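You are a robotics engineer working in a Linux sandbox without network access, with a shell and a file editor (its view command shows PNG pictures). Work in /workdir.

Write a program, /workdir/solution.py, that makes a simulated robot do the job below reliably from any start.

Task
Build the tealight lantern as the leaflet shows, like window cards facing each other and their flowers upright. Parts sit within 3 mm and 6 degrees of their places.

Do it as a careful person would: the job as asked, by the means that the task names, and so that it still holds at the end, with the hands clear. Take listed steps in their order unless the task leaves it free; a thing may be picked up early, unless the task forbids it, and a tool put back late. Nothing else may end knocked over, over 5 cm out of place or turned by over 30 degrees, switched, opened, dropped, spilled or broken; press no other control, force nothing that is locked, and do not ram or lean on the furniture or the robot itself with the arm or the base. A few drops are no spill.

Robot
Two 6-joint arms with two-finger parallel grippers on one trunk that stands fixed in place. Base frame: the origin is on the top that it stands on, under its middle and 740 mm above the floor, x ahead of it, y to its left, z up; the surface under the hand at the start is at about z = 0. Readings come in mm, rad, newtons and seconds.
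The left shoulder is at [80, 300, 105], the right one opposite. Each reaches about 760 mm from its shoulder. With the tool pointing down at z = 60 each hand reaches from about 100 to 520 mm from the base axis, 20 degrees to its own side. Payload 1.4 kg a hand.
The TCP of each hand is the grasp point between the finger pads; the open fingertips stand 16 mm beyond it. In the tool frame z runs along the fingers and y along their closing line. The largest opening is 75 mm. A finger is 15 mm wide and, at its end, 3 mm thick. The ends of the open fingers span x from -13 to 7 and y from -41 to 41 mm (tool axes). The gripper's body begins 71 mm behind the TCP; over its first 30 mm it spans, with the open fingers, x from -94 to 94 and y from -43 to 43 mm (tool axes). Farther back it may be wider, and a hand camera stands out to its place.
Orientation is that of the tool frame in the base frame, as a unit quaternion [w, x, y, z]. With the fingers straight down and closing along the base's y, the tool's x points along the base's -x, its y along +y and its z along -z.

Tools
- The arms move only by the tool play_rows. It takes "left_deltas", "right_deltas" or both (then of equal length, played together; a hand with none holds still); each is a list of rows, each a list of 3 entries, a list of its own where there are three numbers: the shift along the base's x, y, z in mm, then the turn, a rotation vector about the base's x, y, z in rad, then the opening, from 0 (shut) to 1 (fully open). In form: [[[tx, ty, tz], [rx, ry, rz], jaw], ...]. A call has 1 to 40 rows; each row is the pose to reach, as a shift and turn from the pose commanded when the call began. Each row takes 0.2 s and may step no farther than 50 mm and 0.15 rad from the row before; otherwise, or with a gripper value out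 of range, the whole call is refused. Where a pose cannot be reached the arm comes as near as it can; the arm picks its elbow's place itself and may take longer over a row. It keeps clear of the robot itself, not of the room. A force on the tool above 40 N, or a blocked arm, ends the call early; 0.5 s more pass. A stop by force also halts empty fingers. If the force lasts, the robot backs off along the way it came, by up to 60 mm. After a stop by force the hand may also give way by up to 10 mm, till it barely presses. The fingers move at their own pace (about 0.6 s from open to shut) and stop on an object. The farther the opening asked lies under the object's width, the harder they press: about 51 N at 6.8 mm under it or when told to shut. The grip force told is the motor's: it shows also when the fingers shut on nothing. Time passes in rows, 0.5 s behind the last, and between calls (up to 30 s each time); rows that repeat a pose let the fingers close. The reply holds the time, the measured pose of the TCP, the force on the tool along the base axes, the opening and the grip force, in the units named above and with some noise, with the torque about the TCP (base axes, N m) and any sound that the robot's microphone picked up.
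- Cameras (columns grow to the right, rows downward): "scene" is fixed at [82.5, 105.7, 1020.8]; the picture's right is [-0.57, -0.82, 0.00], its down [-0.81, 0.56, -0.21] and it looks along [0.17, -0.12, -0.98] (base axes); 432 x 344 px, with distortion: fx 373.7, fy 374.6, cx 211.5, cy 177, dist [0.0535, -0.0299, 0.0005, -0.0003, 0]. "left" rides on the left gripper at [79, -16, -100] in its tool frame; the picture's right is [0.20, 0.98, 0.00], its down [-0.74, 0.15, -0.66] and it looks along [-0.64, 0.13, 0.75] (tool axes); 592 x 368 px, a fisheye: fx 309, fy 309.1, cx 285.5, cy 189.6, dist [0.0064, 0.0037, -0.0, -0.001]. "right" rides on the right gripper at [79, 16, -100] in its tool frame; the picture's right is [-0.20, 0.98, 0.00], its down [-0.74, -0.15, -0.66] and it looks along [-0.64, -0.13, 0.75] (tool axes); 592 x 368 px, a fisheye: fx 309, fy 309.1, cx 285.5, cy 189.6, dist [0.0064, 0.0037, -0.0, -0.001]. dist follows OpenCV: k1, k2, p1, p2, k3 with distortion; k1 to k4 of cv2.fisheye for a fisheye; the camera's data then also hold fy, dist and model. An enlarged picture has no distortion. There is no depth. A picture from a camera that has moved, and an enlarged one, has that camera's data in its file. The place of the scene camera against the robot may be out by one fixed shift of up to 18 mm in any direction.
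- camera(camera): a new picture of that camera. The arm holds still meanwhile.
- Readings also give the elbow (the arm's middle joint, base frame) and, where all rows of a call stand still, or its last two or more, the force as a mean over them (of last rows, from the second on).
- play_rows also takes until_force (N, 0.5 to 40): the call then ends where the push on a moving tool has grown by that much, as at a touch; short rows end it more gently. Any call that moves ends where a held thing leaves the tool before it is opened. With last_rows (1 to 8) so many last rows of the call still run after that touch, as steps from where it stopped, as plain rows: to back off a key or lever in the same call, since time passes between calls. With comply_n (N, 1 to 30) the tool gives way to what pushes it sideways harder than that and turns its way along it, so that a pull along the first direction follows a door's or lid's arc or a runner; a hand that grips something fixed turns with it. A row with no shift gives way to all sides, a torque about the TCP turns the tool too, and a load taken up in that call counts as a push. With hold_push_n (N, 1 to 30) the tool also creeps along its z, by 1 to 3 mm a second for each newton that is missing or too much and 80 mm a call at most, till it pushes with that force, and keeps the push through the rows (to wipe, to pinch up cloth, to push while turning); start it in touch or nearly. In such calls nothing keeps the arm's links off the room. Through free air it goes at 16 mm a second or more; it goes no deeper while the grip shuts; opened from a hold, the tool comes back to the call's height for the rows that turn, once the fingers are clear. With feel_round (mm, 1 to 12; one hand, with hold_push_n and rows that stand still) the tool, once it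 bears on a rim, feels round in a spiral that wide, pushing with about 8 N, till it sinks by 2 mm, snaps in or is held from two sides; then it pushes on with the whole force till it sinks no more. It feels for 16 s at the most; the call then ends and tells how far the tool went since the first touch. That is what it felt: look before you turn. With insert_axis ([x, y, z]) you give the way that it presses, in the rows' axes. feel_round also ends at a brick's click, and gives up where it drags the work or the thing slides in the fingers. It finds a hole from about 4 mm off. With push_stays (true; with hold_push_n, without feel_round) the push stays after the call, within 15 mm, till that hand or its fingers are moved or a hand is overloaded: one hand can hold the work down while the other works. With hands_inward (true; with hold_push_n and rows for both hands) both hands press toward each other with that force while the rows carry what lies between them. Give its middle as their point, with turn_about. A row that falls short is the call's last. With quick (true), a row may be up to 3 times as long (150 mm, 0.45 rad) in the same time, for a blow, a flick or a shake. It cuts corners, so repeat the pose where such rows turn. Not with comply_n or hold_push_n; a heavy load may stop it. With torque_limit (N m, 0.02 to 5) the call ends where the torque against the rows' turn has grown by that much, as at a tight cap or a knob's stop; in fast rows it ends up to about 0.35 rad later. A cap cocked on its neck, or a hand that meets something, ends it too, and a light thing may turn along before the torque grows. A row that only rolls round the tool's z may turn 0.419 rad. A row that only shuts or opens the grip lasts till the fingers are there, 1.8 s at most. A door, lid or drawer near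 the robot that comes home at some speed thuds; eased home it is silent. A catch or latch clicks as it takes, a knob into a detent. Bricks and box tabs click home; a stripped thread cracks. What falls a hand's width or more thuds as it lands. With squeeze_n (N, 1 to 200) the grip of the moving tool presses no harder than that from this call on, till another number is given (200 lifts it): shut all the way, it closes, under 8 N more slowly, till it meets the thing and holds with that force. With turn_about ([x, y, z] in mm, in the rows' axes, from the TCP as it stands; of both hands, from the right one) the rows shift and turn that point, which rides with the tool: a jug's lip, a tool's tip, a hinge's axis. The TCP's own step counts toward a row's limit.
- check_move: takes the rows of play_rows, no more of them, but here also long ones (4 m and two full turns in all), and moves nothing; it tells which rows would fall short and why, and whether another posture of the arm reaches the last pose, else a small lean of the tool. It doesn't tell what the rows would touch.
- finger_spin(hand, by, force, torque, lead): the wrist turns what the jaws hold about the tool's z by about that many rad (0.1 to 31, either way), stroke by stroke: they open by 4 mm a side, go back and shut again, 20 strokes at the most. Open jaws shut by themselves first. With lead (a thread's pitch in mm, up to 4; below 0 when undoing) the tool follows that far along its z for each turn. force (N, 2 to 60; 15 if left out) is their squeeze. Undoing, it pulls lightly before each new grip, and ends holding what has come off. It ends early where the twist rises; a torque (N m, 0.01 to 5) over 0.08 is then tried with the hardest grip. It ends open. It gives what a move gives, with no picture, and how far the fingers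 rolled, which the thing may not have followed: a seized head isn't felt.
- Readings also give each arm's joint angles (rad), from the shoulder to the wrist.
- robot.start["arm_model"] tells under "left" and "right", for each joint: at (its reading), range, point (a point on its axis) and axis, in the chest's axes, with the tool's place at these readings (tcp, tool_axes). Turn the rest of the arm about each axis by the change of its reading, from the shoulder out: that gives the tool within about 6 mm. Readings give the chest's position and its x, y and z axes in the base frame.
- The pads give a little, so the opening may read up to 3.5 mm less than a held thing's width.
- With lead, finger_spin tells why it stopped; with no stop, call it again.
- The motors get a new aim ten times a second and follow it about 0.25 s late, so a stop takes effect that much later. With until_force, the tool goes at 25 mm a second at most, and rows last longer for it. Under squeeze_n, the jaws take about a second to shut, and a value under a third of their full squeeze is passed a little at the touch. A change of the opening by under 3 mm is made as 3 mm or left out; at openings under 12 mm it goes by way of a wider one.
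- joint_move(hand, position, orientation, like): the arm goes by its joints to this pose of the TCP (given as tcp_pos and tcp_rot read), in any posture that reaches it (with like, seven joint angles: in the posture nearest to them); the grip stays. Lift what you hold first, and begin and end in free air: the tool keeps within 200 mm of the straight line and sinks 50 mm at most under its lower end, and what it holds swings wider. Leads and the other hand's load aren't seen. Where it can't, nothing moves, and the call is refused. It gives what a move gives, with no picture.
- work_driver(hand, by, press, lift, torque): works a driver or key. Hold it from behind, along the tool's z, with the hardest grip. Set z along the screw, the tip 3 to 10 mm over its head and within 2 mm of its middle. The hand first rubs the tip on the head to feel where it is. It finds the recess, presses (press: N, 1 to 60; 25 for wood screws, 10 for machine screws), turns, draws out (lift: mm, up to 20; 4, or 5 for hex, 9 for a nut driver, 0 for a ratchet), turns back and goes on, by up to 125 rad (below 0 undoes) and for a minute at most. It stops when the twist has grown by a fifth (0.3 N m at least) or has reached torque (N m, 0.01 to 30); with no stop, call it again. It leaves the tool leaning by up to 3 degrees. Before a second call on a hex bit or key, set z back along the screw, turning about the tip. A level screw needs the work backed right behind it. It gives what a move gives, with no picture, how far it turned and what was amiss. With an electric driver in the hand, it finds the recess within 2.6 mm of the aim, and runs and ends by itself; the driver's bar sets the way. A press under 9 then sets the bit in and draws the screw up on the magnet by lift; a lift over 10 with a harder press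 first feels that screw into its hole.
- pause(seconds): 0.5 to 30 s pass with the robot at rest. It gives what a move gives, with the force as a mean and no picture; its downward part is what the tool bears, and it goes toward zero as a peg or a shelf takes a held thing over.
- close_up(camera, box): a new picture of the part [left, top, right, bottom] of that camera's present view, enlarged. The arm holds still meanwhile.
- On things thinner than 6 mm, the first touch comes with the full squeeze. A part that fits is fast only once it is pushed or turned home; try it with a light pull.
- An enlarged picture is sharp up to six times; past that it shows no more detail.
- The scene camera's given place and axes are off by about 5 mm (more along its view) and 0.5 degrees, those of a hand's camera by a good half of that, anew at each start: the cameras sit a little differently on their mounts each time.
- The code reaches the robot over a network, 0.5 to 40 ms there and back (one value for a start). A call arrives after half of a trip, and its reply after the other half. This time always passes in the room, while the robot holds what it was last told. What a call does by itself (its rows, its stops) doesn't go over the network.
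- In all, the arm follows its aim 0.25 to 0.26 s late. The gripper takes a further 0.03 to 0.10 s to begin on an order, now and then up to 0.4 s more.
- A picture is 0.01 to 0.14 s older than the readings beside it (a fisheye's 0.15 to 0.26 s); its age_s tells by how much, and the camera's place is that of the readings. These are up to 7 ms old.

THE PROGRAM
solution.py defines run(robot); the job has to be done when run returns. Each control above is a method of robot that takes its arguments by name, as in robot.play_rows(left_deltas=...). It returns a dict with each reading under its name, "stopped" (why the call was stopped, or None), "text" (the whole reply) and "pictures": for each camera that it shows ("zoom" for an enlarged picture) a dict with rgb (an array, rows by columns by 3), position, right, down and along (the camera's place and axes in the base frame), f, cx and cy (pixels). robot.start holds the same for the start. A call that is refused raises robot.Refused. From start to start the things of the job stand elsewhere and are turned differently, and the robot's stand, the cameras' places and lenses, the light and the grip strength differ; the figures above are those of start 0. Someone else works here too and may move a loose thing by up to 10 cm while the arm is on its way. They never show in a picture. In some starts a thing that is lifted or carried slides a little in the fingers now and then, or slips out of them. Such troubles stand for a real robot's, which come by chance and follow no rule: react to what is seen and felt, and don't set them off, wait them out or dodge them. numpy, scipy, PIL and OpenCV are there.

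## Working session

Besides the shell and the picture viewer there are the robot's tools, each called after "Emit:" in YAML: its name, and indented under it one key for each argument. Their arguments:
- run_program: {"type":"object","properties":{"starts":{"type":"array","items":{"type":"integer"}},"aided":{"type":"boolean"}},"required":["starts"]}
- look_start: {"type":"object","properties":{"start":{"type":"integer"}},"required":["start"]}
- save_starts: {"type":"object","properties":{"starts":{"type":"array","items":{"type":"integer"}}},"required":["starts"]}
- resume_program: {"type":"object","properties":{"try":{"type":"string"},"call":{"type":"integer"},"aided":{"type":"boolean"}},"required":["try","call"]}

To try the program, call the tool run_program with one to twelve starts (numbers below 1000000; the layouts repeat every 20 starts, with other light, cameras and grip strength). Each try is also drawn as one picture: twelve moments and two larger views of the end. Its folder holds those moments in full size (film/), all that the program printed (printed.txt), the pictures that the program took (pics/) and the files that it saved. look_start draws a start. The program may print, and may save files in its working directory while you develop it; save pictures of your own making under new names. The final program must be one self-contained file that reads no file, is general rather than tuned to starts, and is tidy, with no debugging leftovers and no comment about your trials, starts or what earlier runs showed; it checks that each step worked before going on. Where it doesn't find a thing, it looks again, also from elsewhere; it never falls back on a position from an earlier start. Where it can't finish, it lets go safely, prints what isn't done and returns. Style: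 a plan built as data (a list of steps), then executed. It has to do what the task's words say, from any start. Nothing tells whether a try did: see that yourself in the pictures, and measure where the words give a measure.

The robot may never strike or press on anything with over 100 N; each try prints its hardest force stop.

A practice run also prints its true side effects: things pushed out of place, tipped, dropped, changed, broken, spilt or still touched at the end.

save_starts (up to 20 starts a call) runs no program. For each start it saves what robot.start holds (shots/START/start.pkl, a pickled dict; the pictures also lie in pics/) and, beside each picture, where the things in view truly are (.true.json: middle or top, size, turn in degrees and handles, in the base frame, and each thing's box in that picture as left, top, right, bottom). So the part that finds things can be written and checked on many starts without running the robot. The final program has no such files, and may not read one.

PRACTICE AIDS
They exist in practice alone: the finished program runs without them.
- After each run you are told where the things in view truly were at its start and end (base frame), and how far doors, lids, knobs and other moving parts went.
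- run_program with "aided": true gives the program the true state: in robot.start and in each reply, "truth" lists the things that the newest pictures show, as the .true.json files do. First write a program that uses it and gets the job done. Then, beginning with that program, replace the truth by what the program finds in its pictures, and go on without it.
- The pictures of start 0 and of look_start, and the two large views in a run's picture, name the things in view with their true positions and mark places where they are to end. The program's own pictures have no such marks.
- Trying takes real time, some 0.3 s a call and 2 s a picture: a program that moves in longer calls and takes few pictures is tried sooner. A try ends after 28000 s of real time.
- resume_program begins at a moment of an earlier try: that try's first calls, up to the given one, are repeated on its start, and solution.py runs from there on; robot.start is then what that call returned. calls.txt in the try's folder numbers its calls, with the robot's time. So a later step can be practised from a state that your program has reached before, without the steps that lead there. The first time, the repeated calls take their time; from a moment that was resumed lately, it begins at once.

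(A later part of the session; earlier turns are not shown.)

Emit:
run_program:
  starts: [207,208,209,210,211,212,213,214,215,216,217,218]

```text
start 207: the program ran to its end; ended at 781 s after 537 calls; force stops 0; side effects: none; picture: runs/021_start207/film.png
truly, at the start (base frame, mm): lantern base middle [314.0, 21.0, 18.0], turned -89.0 degrees; frosted holder middle [427.0, 0.0, 21.0], turned 94.0 degrees; cherry tealight middle [370.0, 219.0, 17.0], turned 165.0 degrees; grooved post middle [272.0, 160.0, 70.0], turned -89.0 degrees; grooved post middle [352.0, 162.0, 70.0], turned -89.0 degrees; grooved post middle [276.0, -120.0, 70.0], turned -89.0 degrees; grooved post middle [356.0, -118.0, 70.0], turned -89.0 degrees; tulip window card middle [245.0, 275.0, 57.0], turned -89.0 degrees; tulip window card middle [254.0, -235.0, 57.0], turned -89.0 degrees; daisy window card middle [310.0, 276.0, 57.0], turned -89.0 degrees; daisy window card middle [319.0, -234.0, 57.0], turned -89.0 degrees; square frame middle [489.0, 325.0, 15.0], turned -60.0 degrees; lantern roof middle [450.0, -275.0, 39.0], turned -113.0 degrees; blue project board middle [349.0, 22.0, 11.0], turned -89.0 degrees; leaflet middle [634.0, 0.0, 133.0], turned -90.0 degrees
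truly, at the end (base frame, mm): lantern base middle [314.0, 21.0, 18.0], turned -89.0 degrees; grooved post middle [271.0, 63.0, 76.0], turned -179.0 degrees; grooved post middle [355.0, 64.0, 76.0], turned -89.0 degrees; grooved post middle [272.0, -21.0, 76.0], turned 1.0 degrees; grooved post middle [357.0, -20.0, 76.0], turned -92.0 degrees; tulip window card middle [272.0, 21.0, 75.0], turned -90.0 degrees; daisy window card middle [313.0, 63.0, 75.0], turned 1.0 degrees; daisy window card middle [314.0, -20.0, 75.0], turned -179.0 degrees; square frame middle [314.0, 21.0, 130.0], turned -89.0 degrees; lantern roof middle [313.0, 21.0, 159.0], turned -89.0 degrees; blue project board middle [349.0, 22.0, 11.0], turned -89.0 degrees; leaflet middle [634.0, 0.0, 133.0], turned -90.0 degrees
holder: 1.5 mm from its place on the base
tealight: 1.9 mm from its place on the holder
tealight: 1.6 mm from its place on the base
post: 0.3 mm from its place on the base
post: 0.7 mm from its place on the base
post: 0.4 mm from its place on the base
post: 0.6 mm from its place on the base
tulip card: 0.7 mm from its place on the base
tulip card: 1.1 mm from its place on the base
daisy card: 0.6 mm from its place on the base
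Trying again: the daisy card does not come to lie over its place.
daisy card: 2.7 mm from its place on the base
frame: 0.7 mm from its place on the base
roof: 0.7 mm from its place on the frame
The lantern is built.

start 208: the program ran to its end; ended at 790 s after 529 calls; force stops 0; side effects: none; picture: runs/021_start208/film.png
truly, at the start (base frame, mm): lantern base middle [264.0, 42.0, 18.0], turned -92.0 degrees; frosted holder middle [400.0, 151.0, 21.0], turned 163.0 degrees; cherry tealight middle [386.0, 79.0, 17.0], turned 167.0 degrees; grooved post middle [228.0, 184.0, 70.0], turned -92.0 degrees; grooved post middle [308.0, 181.0, 70.0], turned -92.0 degrees; grooved post middle [219.0, -96.0, 70.0], turned -92.0 degrees; grooved post middle [299.0, -99.0, 70.0], turned -92.0 degrees; tulip window card middle [208.0, 299.0, 57.0], turned -92.0 degrees; tulip window card middle [191.0, -210.0, 57.0], turned -92.0 degrees; daisy window card middle [273.0, 297.0, 57.0], turned -92.0 degrees; daisy window card middle [256.0, -213.0, 57.0], turned -92.0 degrees; square frame middle [401.0, 293.0, 15.0], turned -80.0 degrees; lantern roof middle [375.0, -280.0, 39.0], turned -117.0 degrees; blue project board middle [299.0, 41.0, 11.0], turned -92.0 degrees; leaflet middle [584.0, 50.0, 133.0], turned -90.0 degrees; black project board middle [479.0, 50.0, -216.0], turned -90.0 degrees
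truly, at the end (base frame, mm): lantern base middle [264.0, 42.0, 18.0], turned -92.0 degrees; grooved post middle [223.0, 86.0, 76.0], turned 179.0 degrees; grooved post middle [307.0, 83.0, 76.0], turned -92.0 degrees; grooved post middle [221.0, 2.0, 76.0], turned -92.0 degrees; grooved post middle [305.0, -1.0, 76.0], turned -2.0 degrees; tulip window card middle [222.0, 43.0, 75.0], turned -92.0 degrees; daisy window card middle [265.0, 85.0, 75.0], turned -2.0 degrees; square frame middle [264.0, 42.0, 130.0], turned -92.0 degrees; lantern roof middle [265.0, 43.0, 159.0], turned -91.0 degrees; blue project board middle [299.0, 41.0, 11.0], turned -92.0 degrees; leaflet middle [584.0, 50.0, 133.0], turned -90.0 degrees
holder: 1.4 mm from its place on the base
tealight: 2.1 mm from its place on the holder
tealight: 1.7 mm from its place on the base
post: 0.4 mm from its place on the base
post: 1.3 mm from its place on the base
post: 0.4 mm from its place on the base
post: 0.4 mm from its place on the base
tulip card: 1.5 mm from its place on the base
tulip card: 0.9 mm from its place on the base
daisy card: 0.6 mm from its place on the base
daisy card: 1.7 mm from its place on the base
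frame: 0.4 mm from its place on the base
roof: 0.4 mm from its place on the frame
The lantern is built.

start 209: the program ran to its end; ended at 724 s after 457 calls; force stops 0; side effects: none; picture: runs/021_start209/film.png
truly, at the start (base frame, mm): lantern base middle [266.0, -37.0, 18.0], turned -90.0 degrees; frosted holder middle [407.0, -36.0, 21.0], turned 54.0 degrees; cherry tealight middle [432.0, -120.0, 17.0], turned -132.0 degrees; grooved post middle [225.0, 103.0, 70.0], turned -90.0 degrees; grooved post middle [305.0, 104.0, 70.0], turned -90.0 degrees; grooved post middle [227.0, -177.0, 70.0], turned -90.0 degrees; grooved post middle [307.0, -176.0, 70.0], turned -90.0 degrees; tulip window card middle [204.0, -292.0, 57.0], turned -90.0 degrees; daisy window card middle [265.0, 218.0, 57.0], turned -90.0 degrees; daisy window card middle [269.0, -292.0, 57.0], turned -90.0 degrees; square frame middle [371.0, 291.0, 15.0], turned 169.0 degrees; lantern roof middle [359.0, -279.0, 39.0], turned -102.0 degrees; blue project board middle [301.0, -36.0, 11.0], turned -90.0 degrees; leaflet middle [584.0, -50.0, 133.0], turned -90.0 degrees
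truly, at the end (base frame, mm): lantern base middle [266.0, -37.0, 18.0], turned -90.0 degrees; grooved post middle [224.0, 5.0, 76.0], turned -90.0 degrees; grooved post middle [308.0, 6.0, 76.0], turned -179.0 degrees; grooved post middle [224.0, -79.0, 76.0], turned 0.0 degrees; grooved post middle [308.0, -78.0, 76.0], turned -89.0 degrees; tulip window card middle [224.0, -37.0, 75.0], turned -90.0 degrees; daisy window card middle [265.0, 5.0, 75.0], turned 1.0 degrees; daisy window card middle [266.0, -78.0, 75.0], turned -180.0 degrees; square frame middle [266.0, -36.0, 130.0], turned -180.0 degrees; lantern roof middle [266.0, -36.0, 159.0], turned -89.0 degrees; blue project board middle [301.0, -36.0, 11.0], turned -90.0 degrees; leaflet middle [584.0, -50.0, 133.0], turned -90.0 degrees
holder: 1.1 mm from its place on the base
tealight: 2.8 mm from its place on the holder
tealight: 1.1 mm from its place on the base
post: 0.4 mm from its place on the base
post: 0.5 mm from its place on the base
post: 0.5 mm from its place on the base
post: 0.5 mm from its place on the base
tulip card: 0.7 mm from its place on the base
tulip card: 0.6 mm from its place on the base
daisy card: 2.3 mm from its place on the base
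daisy card: 0.5 mm from its place on the base
frame: 0.6 mm from its place on the base
roof: 0.4 mm from its place on the frame
The lantern is built.

start 210: the program ran to its end; ended at 769 s after 450 calls; force stops 0; side effects: none; picture: runs/021_start210/film.png
truly, at the start (base frame, mm): lantern base middle [312.0, 110.0, 18.0], turned -89.0 degrees; frosted holder middle [461.0, 218.0, 21.0], turned 109.0 degrees; cherry tealight middle [478.0, 113.0, 17.0], turned 58.0 degrees; grooved post middle [270.0, 249.0, 70.0], turned -89.0 degrees; grooved post middle [350.0, 251.0, 70.0], turned -89.0 degrees; grooved post middle [274.0, -31.0, 70.0], turned -89.0 degrees; grooved post middle [354.0, -29.0, 70.0], turned -89.0 degrees; tulip window card middle [243.0, 364.0, 57.0], turned -89.0 degrees; tulip window card middle [252.0, -146.0, 57.0], turned -89.0 degrees; daisy window card middle [308.0, 365.0, 57.0], turned -89.0 degrees; daisy window card middle [317.0, -145.0, 57.0], turned -89.0 degrees; square frame middle [507.0, 403.0, 14.0], turned 9.0 degrees; lantern roof middle [436.0, -219.0, 39.0], turned 3.0 degrees; blue project board middle [347.0, 111.0, 11.0], turned -89.0 degrees; leaflet middle [633.0, 106.0, 133.0], turned -89.0 degrees; black project board middle [529.0, 100.0, -216.0], turned -90.0 degrees
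truly, at the end (base frame, mm): lantern base middle [312.0, 110.0, 18.0], turned -89.0 degrees; grooved post middle [269.0, 152.0, 76.0], turned -89.0 degrees; grooved post middle [353.0, 153.0, 76.0], turned -93.0 degrees; grooved post middle [270.0, 67.0, 76.0], turned -89.0 degrees; grooved post middle [354.0, 68.0, 76.0], turned 1.0 degrees; tulip window card middle [353.0, 110.0, 75.0], turned 91.0 degrees; tulip window card middle [270.0, 109.0, 75.0], turned -90.0 degrees; daisy window card middle [311.0, 152.0, 75.0], turned -179.0 degrees; daisy window card middle [312.0, 67.0, 75.0], turned 1.0 degrees; square frame middle [312.0, 110.0, 130.0], turned 1.0 degrees; lantern roof middle [312.0, 109.0, 159.0], turned 91.0 degrees; blue project board middle [347.0, 111.0, 11.0], turned -89.0 degrees; leaflet middle [633.0, 106.0, 133.0], turned -89.0 degrees
holder: 1.1 mm from its place on the base
tealight: 0.1 mm from its place on the holder
tealight: 1.7 mm from its place on the base
post: 1.2 mm from its place on the base
post: 0.5 mm from its place on the base
post: 1.0 mm from its place on the base
post: 0.5 mm from its place on the base
tulip card: 0.7 mm from its place on the base
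tulip card: 1.0 mm from its place on the base
daisy card: 0.6 mm from its place on the base
daisy card: 0.4 mm from its place on the base
frame: 0.5 mm from its place on the base
roof: 1.0 mm from its place on the frame
The lantern is built.

start 211: the program ran to its end; ended at 694 s after 444 calls; force stops 0; side effects: none; picture: runs/021_start211/film.png
truly, at the start (base frame, mm): lantern base middle [313.0, 100.0, 18.0], turned -92.0 degrees; frosted holder middle [467.0, -29.0, 21.0], turned -165.0 degrees; cherry tealight middle [462.0, 77.0, 17.0], turned -10.0 degrees; grooved post middle [277.0, 242.0, 70.0], turned -92.0 degrees; grooved post middle [357.0, 239.0, 70.0], turned -92.0 degrees; grooved post middle [269.0, -38.0, 70.0], turned -92.0 degrees; grooved post middle [349.0, -41.0, 70.0], turned -92.0 degrees; tulip window card middle [256.0, 357.0, 57.0], turned -92.0 degrees; tulip window card middle [241.0, -153.0, 57.0], turned -92.0 degrees; daisy window card middle [321.0, 355.0, 57.0], turned -92.0 degrees; daisy window card middle [306.0, -155.0, 57.0], turned -92.0 degrees; square frame middle [407.0, 336.0, 15.0], turned 109.0 degrees; lantern roof middle [424.0, -189.0, 39.0], turned -98.0 degrees; blue project board middle [348.0, 99.0, 11.0], turned -92.0 degrees; leaflet middle [635.0, 49.0, 133.0], turned -90.0 degrees
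truly, at the end (base frame, mm): lantern base middle [313.0, 100.0, 18.0], turned -92.0 degrees; grooved post middle [272.0, 144.0, 76.0], turned -92.0 degrees; grooved post middle [356.0, 141.0, 76.0], turned -92.0 degrees; grooved post middle [270.0, 60.0, 76.0], turned -91.0 degrees; grooved post middle [354.0, 58.0, 76.0], turned -1.0 degrees; tulip window card middle [271.0, 101.0, 75.0], turned -92.0 degrees; daisy window card middle [313.0, 143.0, 75.0], turned 179.0 degrees; daisy window card middle [312.0, 59.0, 75.0], turned -1.0 degrees; square frame middle [313.0, 101.0, 130.0], turned 88.0 degrees; lantern roof middle [313.0, 102.0, 159.0], turned -92.0 degrees; blue project board middle [348.0, 99.0, 11.0], turned -92.0 degrees; leaflet middle [635.0, 49.0, 133.0], turned -90.0 degrees
holder: 1.3 mm from its place on the base
tealight: 1.8 mm from its place on the holder
tealight: 1.6 mm from its place on the base
post: 0.2 mm from its place on the base
post: 0.5 mm from its place on the base
post: 0.4 mm from its place on the base
post: 0.6 mm from its place on the base
tulip card: 0.7 mm from its place on the base
tulip card: 0.9 mm from its place on the base
daisy card: 0.8 mm from its place on the base
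daisy card: 0.7 mm from its place on the base
frame: 1.0 mm from its place on the base
roof: 0.3 mm from its place on the frame
The lantern is built.

start 212: the program ran to its end; ended at 679 s after 424 calls; force stops 0; side effects: none; picture: runs/021_start212/film.png
truly, at the start (base frame, mm): lantern base middle [268.0, 47.0, 18.0], turned -90.0 degrees; frosted holder middle [416.0, 54.0, 21.0], turned -81.0 degrees; cherry tealight middle [390.0, -77.0, 17.0], turned 58.0 degrees; grooved post middle [229.0, 187.0, 70.0], turned -90.0 degrees; grooved post middle [309.0, 187.0, 70.0], turned -90.0 degrees; grooved post middle [228.0, -93.0, 70.0], turned -90.0 degrees; grooved post middle [308.0, -93.0, 70.0], turned -90.0 degrees; tulip window card middle [205.0, 302.0, 57.0], turned -90.0 degrees; tulip window card middle [203.0, -208.0, 57.0], turned -90.0 degrees; daisy window card middle [270.0, 302.0, 57.0], turned -90.0 degrees; daisy window card middle [268.0, -208.0, 57.0], turned -90.0 degrees; square frame middle [399.0, 271.0, 15.0], turned -90.0 degrees; lantern roof middle [391.0, -246.0, 39.0], turned -3.0 degrees; blue project board middle [303.0, 47.0, 11.0], turned -90.0 degrees; leaflet middle [580.0, 48.0, 133.0], turned -90.0 degrees
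truly, at the end (base frame, mm): lantern base middle [268.0, 47.0, 18.0], turned -90.0 degrees; grooved post middle [226.0, 89.0, 76.0], turned 180.0 degrees; grooved post middle [310.0, 89.0, 76.0], turned -90.0 degrees; grooved post middle [226.0, 5.0, 76.0], turned -90.0 degrees; tulip window card middle [226.0, 47.0, 75.0], turned 89.0 degrees; daisy window card middle [268.0, 89.0, 75.0], turned -180.0 degrees; square frame middle [268.0, 47.0, 130.0], turned 180.0 degrees; lantern roof middle [267.0, 46.0, 159.0], turned 90.0 degrees; blue project board middle [303.0, 47.0, 11.0], turned -90.0 degrees; leaflet middle [580.0, 48.0, 133.0], turned -90.0 degrees
holder: 0.4 mm from its place on the base
tealight: 1.5 mm from its place on the holder
tealight: 1.4 mm from its place on the base
post: 0.3 mm from its place on the base
post: 0.6 mm from its place on the base
post: 0.5 mm from its place on the base
post: 0.6 mm from its place on the base
tulip card: 0.6 mm from its place on the base
tulip card: 1.3 mm from its place on the base
daisy card: 2.1 mm from its place on the base
daisy card: 1.8 mm from its place on the base
frame: 0.8 mm from its place on the base
roof: 1.2 mm from its place on the frame
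The lantern is built.

start 213: the program ran to its end; ended at 660 s after 407 calls; force stops 0; side effects: none; picture: runs/021_start213/film.png
truly, at the start (base frame, mm): lantern base middle [309.0, -96.0, 18.0], turned -90.0 degrees; frosted holder middle [416.0, -55.0, 21.0], turned 177.0 degrees; cherry tealight middle [418.0, -201.0, 17.0], turned 157.0 degrees; grooved post middle [270.0, 45.0, 70.0], turned -90.0 degrees; grooved post middle [350.0, 44.0, 70.0], turned -90.0 degrees; grooved post middle [268.0, -235.0, 70.0], turned -90.0 degrees; grooved post middle [348.0, -236.0, 70.0], turned -90.0 degrees; tulip window card middle [247.0, 160.0, 57.0], turned -90.0 degrees; tulip window card middle [243.0, -350.0, 57.0], turned -90.0 degrees; daisy window card middle [312.0, 159.0, 57.0], turned -90.0 degrees; daisy window card middle [308.0, -351.0, 57.0], turned -90.0 degrees; square frame middle [444.0, 186.0, 15.0], turned 72.0 degrees; lantern roof middle [480.0, -401.0, 39.0], turned 33.0 degrees; blue project board middle [344.0, -96.0, 11.0], turned -90.0 degrees; leaflet middle [625.0, -30.0, 133.0], turned -90.0 degrees
truly, at the end (base frame, mm): lantern base middle [309.0, -96.0, 18.0], turned -90.0 degrees; grooved post middle [352.0, -54.0, 76.0], turned -179.0 degrees; grooved post middle [268.0, -54.0, 76.0], turned 179.0 degrees; grooved post middle [267.0, -138.0, 76.0], turned -90.0 degrees; grooved post middle [351.0, -138.0, 76.0], turned -91.0 degrees; tulip window card middle [268.0, -96.0, 75.0], turned -91.0 degrees; daisy window card middle [309.0, -54.0, 75.0], turned 180.0 degrees; daisy window card middle [309.0, -138.0, 75.0], turned 0.0 degrees; square frame middle [309.0, -96.0, 130.0], turned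 90.0 degrees; lantern roof middle [309.0, -96.0, 159.0], turned 90.0 degrees; blue project board middle [344.0, -96.0, 11.0], turned -90.0 degrees; leaflet middle [625.0, -30.0, 133.0], turned -90.0 degrees
holder: 1.7 mm from its place on the base
tealight: 0.5 mm from its place on the holder
tealight: 0.9 mm from its place on the base
post: 0.4 mm from its place on the base
post: 0.3 mm from its place on the base
post: 0.4 mm from its place on the base
post: 0.5 mm from its place on the base
tulip card: 0.8 mm from its place on the base
tulip card: 0.9 mm from its place on the base
daisy card: 0.9 mm from its place on the base
daisy card: 0.5 mm from its place on the base
frame: 0.7 mm from its place on the base
roof: 0.8 mm from its place on the frame
The lantern is built.

start 214: the program ran to its end; ended at 700 s after 454 calls; force stops 0; side effects: none; picture: runs/021_start214/film.png
truly, at the start (base frame, mm): lantern base middle [307.0, -49.0, 18.0], turned -91.0 degrees; frosted holder middle [474.0, 65.0, 21.0], turned -126.0 degrees; cherry tealight middle [481.0, -65.0, 17.0], turned 83.0 degrees; grooved post middle [271.0, 92.0, 70.0], turned -91.0 degrees; grooved post middle [351.0, 90.0, 70.0], turned -91.0 degrees; grooved post middle [264.0, -188.0, 70.0], turned -91.0 degrees; grooved post middle [344.0, -189.0, 70.0], turned -91.0 degrees; tulip window card middle [249.0, 208.0, 57.0], turned -91.0 degrees; tulip window card middle [237.0, -302.0, 57.0], turned -91.0 degrees; daisy window card middle [314.0, 206.0, 57.0], turned -91.0 degrees; daisy window card middle [302.0, -304.0, 57.0], turned -91.0 degrees; square frame middle [419.0, 261.0, 15.0], turned 73.0 degrees; lantern roof middle [405.0, -336.0, 39.0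], turned -55.0 degrees; blue project board middle [342.0, -49.0, 11.0], turned -91.0 degrees; leaflet middle [634.0, -50.0, 133.0], turned -90.0 degrees
truly, at the end (base frame, mm): lantern base middle [307.0, -49.0, 18.0], turned -91.0 degrees; grooved post middle [266.0, -6.0, 76.0], turned 179.0 degrees; grooved post middle [350.0, -7.0, 76.0], turned 179.0 degrees; grooved post middle [264.0, -90.0, 76.0], turned -1.0 degrees; grooved post middle [349.0, -92.0, 76.0], turned -91.0 degrees; tulip window card middle [265.0, -48.0, 75.0], turned -91.0 degrees; daisy window card middle [308.0, -7.0, 75.0], turned -1.0 degrees; daisy window card middle [306.0, -91.0, 75.0], turned 179.0 degrees; square frame middle [308.0, -48.0, 130.0], turned 89.0 degrees; lantern roof middle [308.0, -48.0, 159.0], turned -1.0 degrees; blue project board middle [342.0, -49.0, 11.0], turned -91.0 degrees; leaflet middle [634.0, -50.0, 133.0], turned -90.0 degrees
holder: 1.0 mm from its place on the base
tealight: 2.3 mm from its place on the holder
tealight: 1.8 mm from its place on the base
post: 0.1 mm from its place on the base
post: 0.5 mm from its place on the base
post: 0.4 mm from its place on the base
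post: 0.5 mm from its place on the base
tulip card: 1.1 mm from its place on the base
tulip card: 2.0 mm from its place on the base
daisy card: 1.9 mm from its place on the base
daisy card: 0.5 mm from its place on the base
frame: 0.4 mm from its place on the base
roof: 0.5 mm from its place on the frame
The lantern is built.

start 215: the program ran to its end; ended at 665 s after 415 calls; force stops 0; side effects: none; picture: runs/021_start215/film.png
truly, at the start (base frame, mm): lantern base middle [274.0, -44.0, 18.0], turned -90.0 degrees; frosted holder middle [411.0, -36.0, 21.0], turned 98.0 degrees; cherry tealight middle [386.0, -227.0, 17.0], turned 111.0 degrees; grooved post middle [234.0, 96.0, 70.0], turned -90.0 degrees; grooved post middle [314.0, 96.0, 70.0], turned -90.0 degrees; grooved post middle [234.0, -184.0, 70.0], turned -90.0 degrees; grooved post middle [314.0, -184.0, 70.0], turned -90.0 degrees; tulip window card middle [210.0, -299.0, 57.0], turned -90.0 degrees; daisy window card middle [274.0, 211.0, 57.0], turned -90.0 degrees; daisy window card middle [275.0, -299.0, 57.0], turned -90.0 degrees; square frame middle [403.0, 181.0, 15.0], turned -90.0 degrees; lantern roof middle [391.0, -366.0, 39.0], turned -134.0 degrees; blue project board middle [309.0, -44.0, 11.0], turned -90.0 degrees; leaflet middle [584.0, -50.0, 133.0], turned -90.0 degrees
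truly, at the end (base frame, mm): lantern base middle [274.0, -44.0, 18.0], turned -90.0 degrees; grooved post middle [232.0, -2.0, 76.0], turned -90.0 degrees; grooved post middle [316.0, -2.0, 76.0], turned -179.0 degrees; grooved post middle [232.0, -86.0, 76.0], turned 0.0 degrees; grooved post middle [316.0, -86.0, 76.0], turned -90.0 degrees; tulip window card middle [232.0, -45.0, 75.0], turned -90.0 degrees; daisy window card middle [273.0, -2.0, 75.0], turned 0.0 degrees; daisy window card middle [273.0, -86.0, 75.0], turned -180.0 degrees; square frame middle [274.0, -44.0, 130.0], turned -90.0 degrees; lantern roof middle [274.0, -44.0, 159.0], turned -90.0 degrees; blue project board middle [309.0, -44.0, 11.0], turned -90.0 degrees; leaflet middle [584.0, -50.0, 133.0], turned -90.0 degrees
holder: 1.5 mm from its place on the base
tealight: 1.6 mm from its place on the holder
tealight: 1.1 mm from its place on the base
post: 0.3 mm from its place on the base
post: 0.4 mm from its place on the base
post: 0.4 mm from its place on the base
post: 1.8 mm from its place on the base
tulip card: 0.5 mm from its place on the base
tulip card: 0.4 mm from its place on the base
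daisy card: 0.4 mm from its place on the base
daisy card: 2.2 mm from its place on the base
frame: 1.0 mm from its place on the base
roof: 1.2 mm from its place on the frame
The lantern is built.

start 216: the program ran to its end; ended at 720 s after 457 calls; force stops 0; side effects: none; picture: runs/021_start216/film.png
truly, at the start (base frame, mm): lantern base middle [272.0, 46.0, 18.0], turned -90.0 degrees; frosted holder middle [384.0, 44.0, 21.0], turned 18.0 degrees; cherry tealight middle [367.0, -62.0, 17.0], turned 54.0 degrees; grooved post middle [233.0, 186.0, 70.0], turned -90.0 degrees; grooved post middle [313.0, 186.0, 70.0], turned -90.0 degrees; grooved post middle [231.0, -94.0, 70.0], turned -90.0 degrees; grooved post middle [311.0, -94.0, 70.0], turned -90.0 degrees; tulip window card middle [209.0, 301.0, 57.0], turned -90.0 degrees; tulip window card middle [206.0, -209.0, 57.0], turned -90.0 degrees; daisy window card middle [274.0, 301.0, 57.0], turned -90.0 degrees; daisy window card middle [271.0, -209.0, 57.0], turned -90.0 degrees; square frame middle [390.0, 292.0, 15.0], turned -117.0 degrees; lantern roof middle [386.0, -254.0, 39.0], turned 109.0 degrees; blue project board middle [307.0, 46.0, 11.0], turned -90.0 degrees; leaflet middle [584.0, 58.0, 133.0], turned -91.0 degrees
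truly, at the end (base frame, mm): lantern base middle [272.0, 46.0, 18.0], turned -90.0 degrees; grooved post middle [230.0, 88.0, 76.0], turned 180.0 degrees; grooved post middle [314.0, 88.0, 76.0], turned -90.0 degrees; grooved post middle [229.0, 4.0, 76.0], turned -90.0 degrees; grooved post middle [313.0, 4.0, 76.0], turned 0.0 degrees; tulip window card middle [230.0, 47.0, 75.0], turned -91.0 degrees; daisy window card middle [272.0, 89.0, 75.0], turned 0.0 degrees; square frame middle [272.0, 46.0, 130.0], turned 180.0 degrees; lantern roof middle [272.0, 46.0, 159.0], turned 180.0 degrees; blue project board middle [307.0, 46.0, 11.0], turned -90.0 degrees; leaflet middle [584.0, 58.0, 133.0], turned -91.0 degrees
holder: 0.7 mm from its place on the base
tealight: 2.7 mm from its place on the holder
tealight: 1.6 mm from its place on the base
post: 0.3 mm from its place on the base
post: 0.6 mm from its place on the base
post: 1.6 mm from its place on the base
post: 1.5 mm from its place on the base
tulip card: 1.4 mm from its place on the base
tulip card: 0.6 mm from its place on the base
daisy card: 0.8 mm from its place on the base
daisy card: 0.8 mm from its place on the base
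frame: 0.3 mm from its place on the base
roof: 0.5 mm from its place on the frame
The lantern is built.

start 217: the program ran to its end; ended at 675 s after 434 calls; force stops 0; side effects: none; picture: runs/021_start217/film.png
truly, at the start (base frame, mm): lantern base middle [261.0, 35.0, 18.0], turned -89.0 degrees; frosted holder middle [371.0, -148.0, 21.0], turned 36.0 degrees; cherry tealight middle [373.0, -26.0, 17.0], turned 129.0 degrees; grooved post middle [220.0, 174.0, 70.0], turned -89.0 degrees; grooved post middle [300.0, 175.0, 70.0], turned -89.0 degrees; grooved post middle [222.0, -106.0, 70.0], turned -89.0 degrees; grooved post middle [302.0, -105.0, 70.0], turned -89.0 degrees; tulip window card middle [194.0, 289.0, 57.0], turned -89.0 degrees; tulip window card middle [199.0, -221.0, 57.0], turned -89.0 degrees; daisy window card middle [259.0, 290.0, 57.0], turned -89.0 degrees; daisy window card middle [264.0, -220.0, 57.0], turned -89.0 degrees; square frame middle [382.0, 366.0, 15.0], turned -37.0 degrees; lantern roof middle [425.0, -278.0, 39.0], turned -109.0 degrees; leaflet middle [577.0, 126.0, 133.0], turned -90.0 degrees; blue project board middle [296.0, 35.0, 11.0], turned -89.0 degrees
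truly, at the end (base frame, mm): lantern base middle [261.0, 35.0, 18.0], turned -90.0 degrees; grooved post middle [218.0, 77.0, 76.0], turned -180.0 degrees; grooved post middle [303.0, 77.0, 76.0], turned -90.0 degrees; grooved post middle [219.0, -8.0, 76.0], turned -90.0 degrees; grooved post middle [303.0, -7.0, 76.0], turned 1.0 degrees; tulip window card middle [219.0, 35.0, 75.0], turned -89.0 degrees; daisy window card middle [260.0, 77.0, 75.0], turned 1.0 degrees; daisy window card middle [261.0, -8.0, 75.0], turned -179.0 degrees; square frame middle [261.0, 35.0, 130.0], turned -90.0 degrees; lantern roof middle [261.0, 35.0, 159.0], turned -90.0 degrees; leaflet middle [577.0, 126.0, 133.0], turned -90.0 degrees; blue project board middle [296.0, 35.0, 11.0], turned -89.0 degrees
holder: 1.1 mm from its place on the base
tealight: 2.3 mm from its place on the holder
tealight: 1.8 mm from its place on the base
post: 0.3 mm from its place on the base
post: 0.5 mm from its place on the base
post: 1.7 mm from its place on the base
post: 1.9 mm from its place on the base
tulip card: 1.5 mm from its place on the base
tulip card: 0.7 mm from its place on the base
daisy card: 0.5 mm from its place on the base
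daisy card: 3.0 mm from its place on the base
frame: 0.6 mm from its place on the base
roof: 0.3 mm from its place on the frame
The lantern is built.

start 218: the program ran to its end; ended at 707 s after 472 calls; force stops 0; side effects: none; picture: runs/021_start218/film.png
truly, at the start (base frame, mm): lantern base middle [260.0, -33.0, 18.0], turned -89.0 degrees; frosted holder middle [425.0, 104.0, 21.0], turned 82.0 degrees; cherry tealight middle [410.0, -177.0, 17.0], turned -163.0 degrees; grooved post middle [218.0, 107.0, 70.0], turned -89.0 degrees; grooved post middle [298.0, 108.0, 70.0], turned -89.0 degrees; grooved post middle [222.0, -173.0, 70.0], turned -89.0 degrees; grooved post middle [302.0, -172.0, 70.0], turned -89.0 degrees; tulip window card middle [192.0, 221.0, 57.0], turned -89.0 degrees; tulip window card middle [199.0, -289.0, 57.0], turned -89.0 degrees; daisy window card middle [257.0, 222.0, 57.0], turned -89.0 degrees; daisy window card middle [264.0, -288.0, 57.0], turned -89.0 degrees; square frame middle [404.0, 276.0, 15.0], turned -115.0 degrees; lantern roof middle [361.0, -297.0, 39.0], turned -30.0 degrees; blue project board middle [295.0, -32.0, 11.0], turned -89.0 degrees; leaflet middle [579.0, -36.0, 133.0], turned -90.0 degrees
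truly, at the end (base frame, mm): lantern base middle [260.0, -33.0, 18.0], turned -89.0 degrees; grooved post middle [217.0, 9.0, 76.0], turned -89.0 degrees; grooved post middle [301.0, 10.0, 76.0], turned -179.0 degrees; grooved post middle [218.0, -75.0, 76.0], turned 0.0 degrees; grooved post middle [302.0, -74.0, 76.0], turned -89.0 degrees; tulip window card middle [217.0, -33.0, 75.0], turned -90.0 degrees; daisy window card middle [259.0, 10.0, 75.0], turned 1.0 degrees; daisy window card middle [260.0, -75.0, 75.0], turned -180.0 degrees; square frame middle [260.0, -32.0, 130.0], turned -179.0 degrees; lantern roof middle [260.0, -31.0, 159.0], turned 0.0 degrees; blue project board middle [295.0, -32.0, 11.0], turned -89.0 degrees; leaflet middle [579.0, -36.0, 133.0], turned -90.0 degrees
holder: 1.0 mm from its place on the base
tealight: 1.3 mm from its place on the holder
tealight: 2.1 mm from its place on the base
post: 0.4 mm from its place on the base
post: 0.4 mm from its place on the base
post: 0.5 mm from its place on the base
post: 1.1 mm from its place on the base
tulip card: 0.8 mm from its place on the base
tulip card: 0.5 mm from its place on the base
daisy card: 0.5 mm from its place on the base
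daisy card: 0.6 mm from its place on the base
frame: 0.7 mm from its place on the base
roof: 1.4 mm from its place on the frame
The lantern is built.
```

View /workdir/runs/021_start212/film.png

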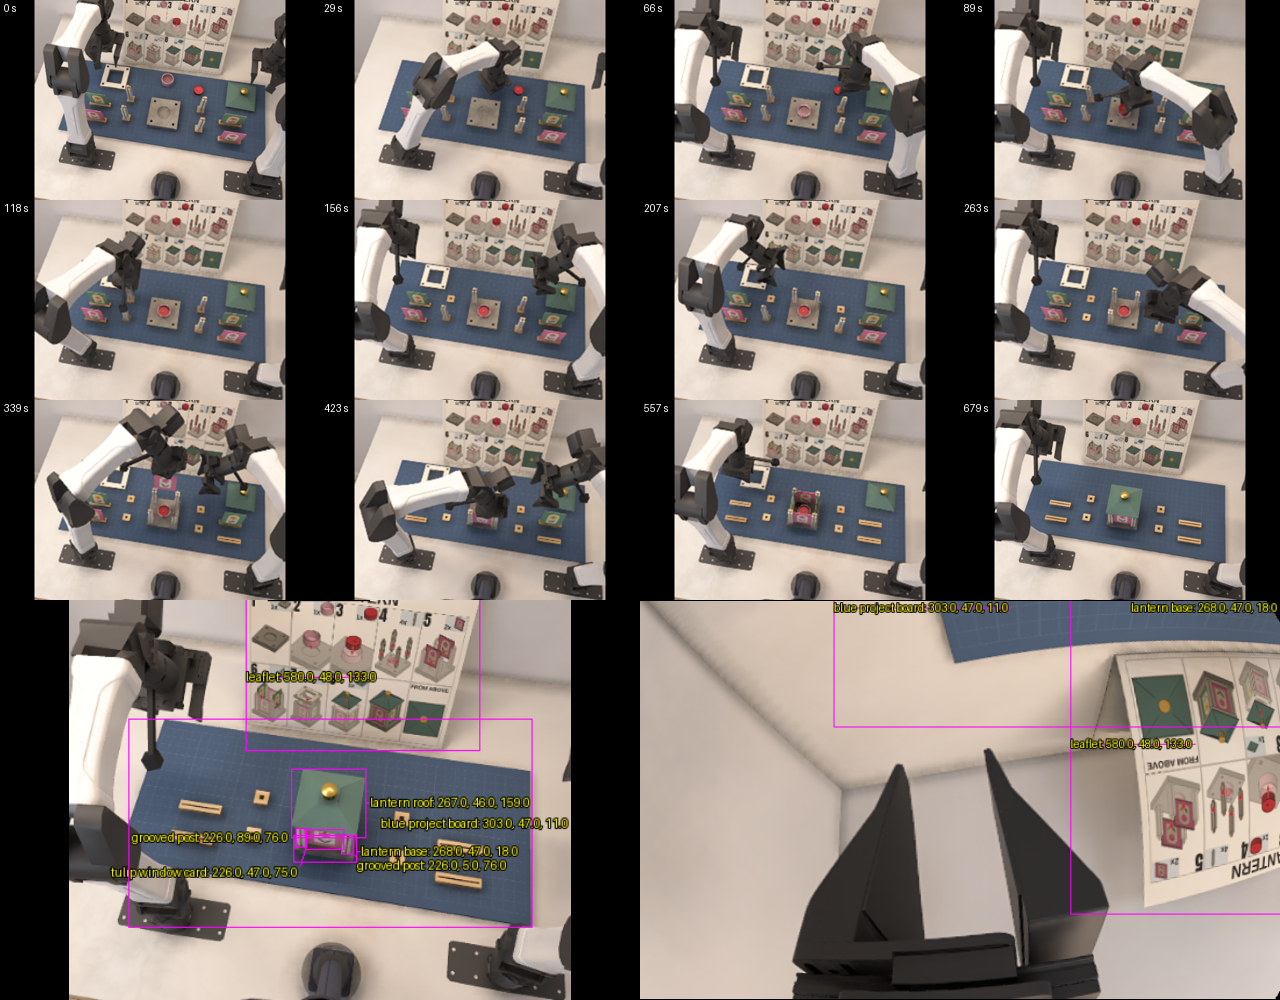

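```bash
cd /workdir && ls runs/021_start212/ runs/021_start212/film; ls runs/021_start212/pics | grep png | tail -45 | tr '\n' ' '; tail -50 runs/021_start212/calls.txt | awk '{printf "%s:%s ", $1, substr($4,1,4)}'
```

```text
runs/021_start212/:
calls.txt
film
film.png
pics
printed.txt
solution.py

runs/021_start212/film:
00_0s.png
01_29s.png
02_66s.png
03_89s.png
04_118s.png
05_156s.png
06_207s.png
07_263s.png
08_339s.png
09_423s.png
10_557s.png
11_679s.png
372_zoom.png 373_zoom.png 374_zoom.png 376_zoom.png 378_zoom.png 380_zoom.png 382_zoom.png 386_zoom.png 387_zoom.png 391_left.png 393_left.png 395_left.png 398_left.png 400_zoom.png 402_right.png 404_zoom.png 405_zoom.png 408_zoom.png 410_zoom.png 412_zoom.png 414_zoom.png 416_zoom.png 417_zoom.png 419_zoom.png 421_zoom.png 423_zoom.png 425_zoom.png 429_zoom.png 430_zoom.png 434_right.png 436_right.png 438_right.png 440_right.png 443_right.png 445_zoom.png 447_left.png 449_zoom.png 450_zoom.png 452_zoom.png 455_zoom.png 457_zoom.png 459_zoom.png 461_zoom.png 465_zoom.png 466_zoom.png 375:clos 376:play 377:clos 378:play 379:clos 380:play 381:clos 382:play 383:play 384:play 385:clos 386:clos 387:play 388:play 389:came 390:play 391:came 392:play 393:came 394:play 395:came 396:play 397:play 398:came 399:play 400:clos 401:play 402:came 403:play 404:clos 405:clos 406:play 407:clos 408:play 409:clos 410:play 411:clos 412:play 413:clos 414:play 415:clos 416:play 417:play 418:play 419:clos 420:clos 421:play 422:play 423:play 424:play 
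```

```bash
cd /workdir && cat > tools/ends.py <<'E'
import sys,glob,cv2,numpy as np
cols=[]
for d in sys.argv[1:]:
    ps=sorted(glob.glob(d+'/pics/*.png'),key=lambda p:int(p.split('/')[-1].split('_')[0])); n=[int(p.split('/')[-1].split('_')[0]) for p in ps]
    # checks after letting go: two zooms in a row after a gap of 4 calls
    ck=[i for i in range(1,len(ps)-1) if 'zoom' in ps[i] and 'zoom' in ps[i+1] and n[i]-n[i-1]>=4 and n[i+1]==n[i]+1]
    film=sorted(glob.glob(d+'/film/*.png'))
    ims=[cv2.resize(cv2.imread(p),(220,220),interpolation=cv2.INTER_AREA) for p in (ps[ck[-2]],ps[ck[-2]+1])]+[cv2.resize(cv2.imread(film[-1])[40:300,40:400],(220,160),interpolation=cv2.INTER_AREA)]
    c=np.vstack(ims); cv2.putText(c,d[-3:],(3,16),0,.6,(0,255,255),2); cols.append(c)
while len(cols)%6: cols.append(0*cols[0])
cv2.imwrite('/tmp/m.png',np.vstack([np.hstack(cols[i:i+6]) for i in range(0,len(cols),6)]))
E
python3 tools/ends.py runs/021_start*
```

```text
(no output)
```

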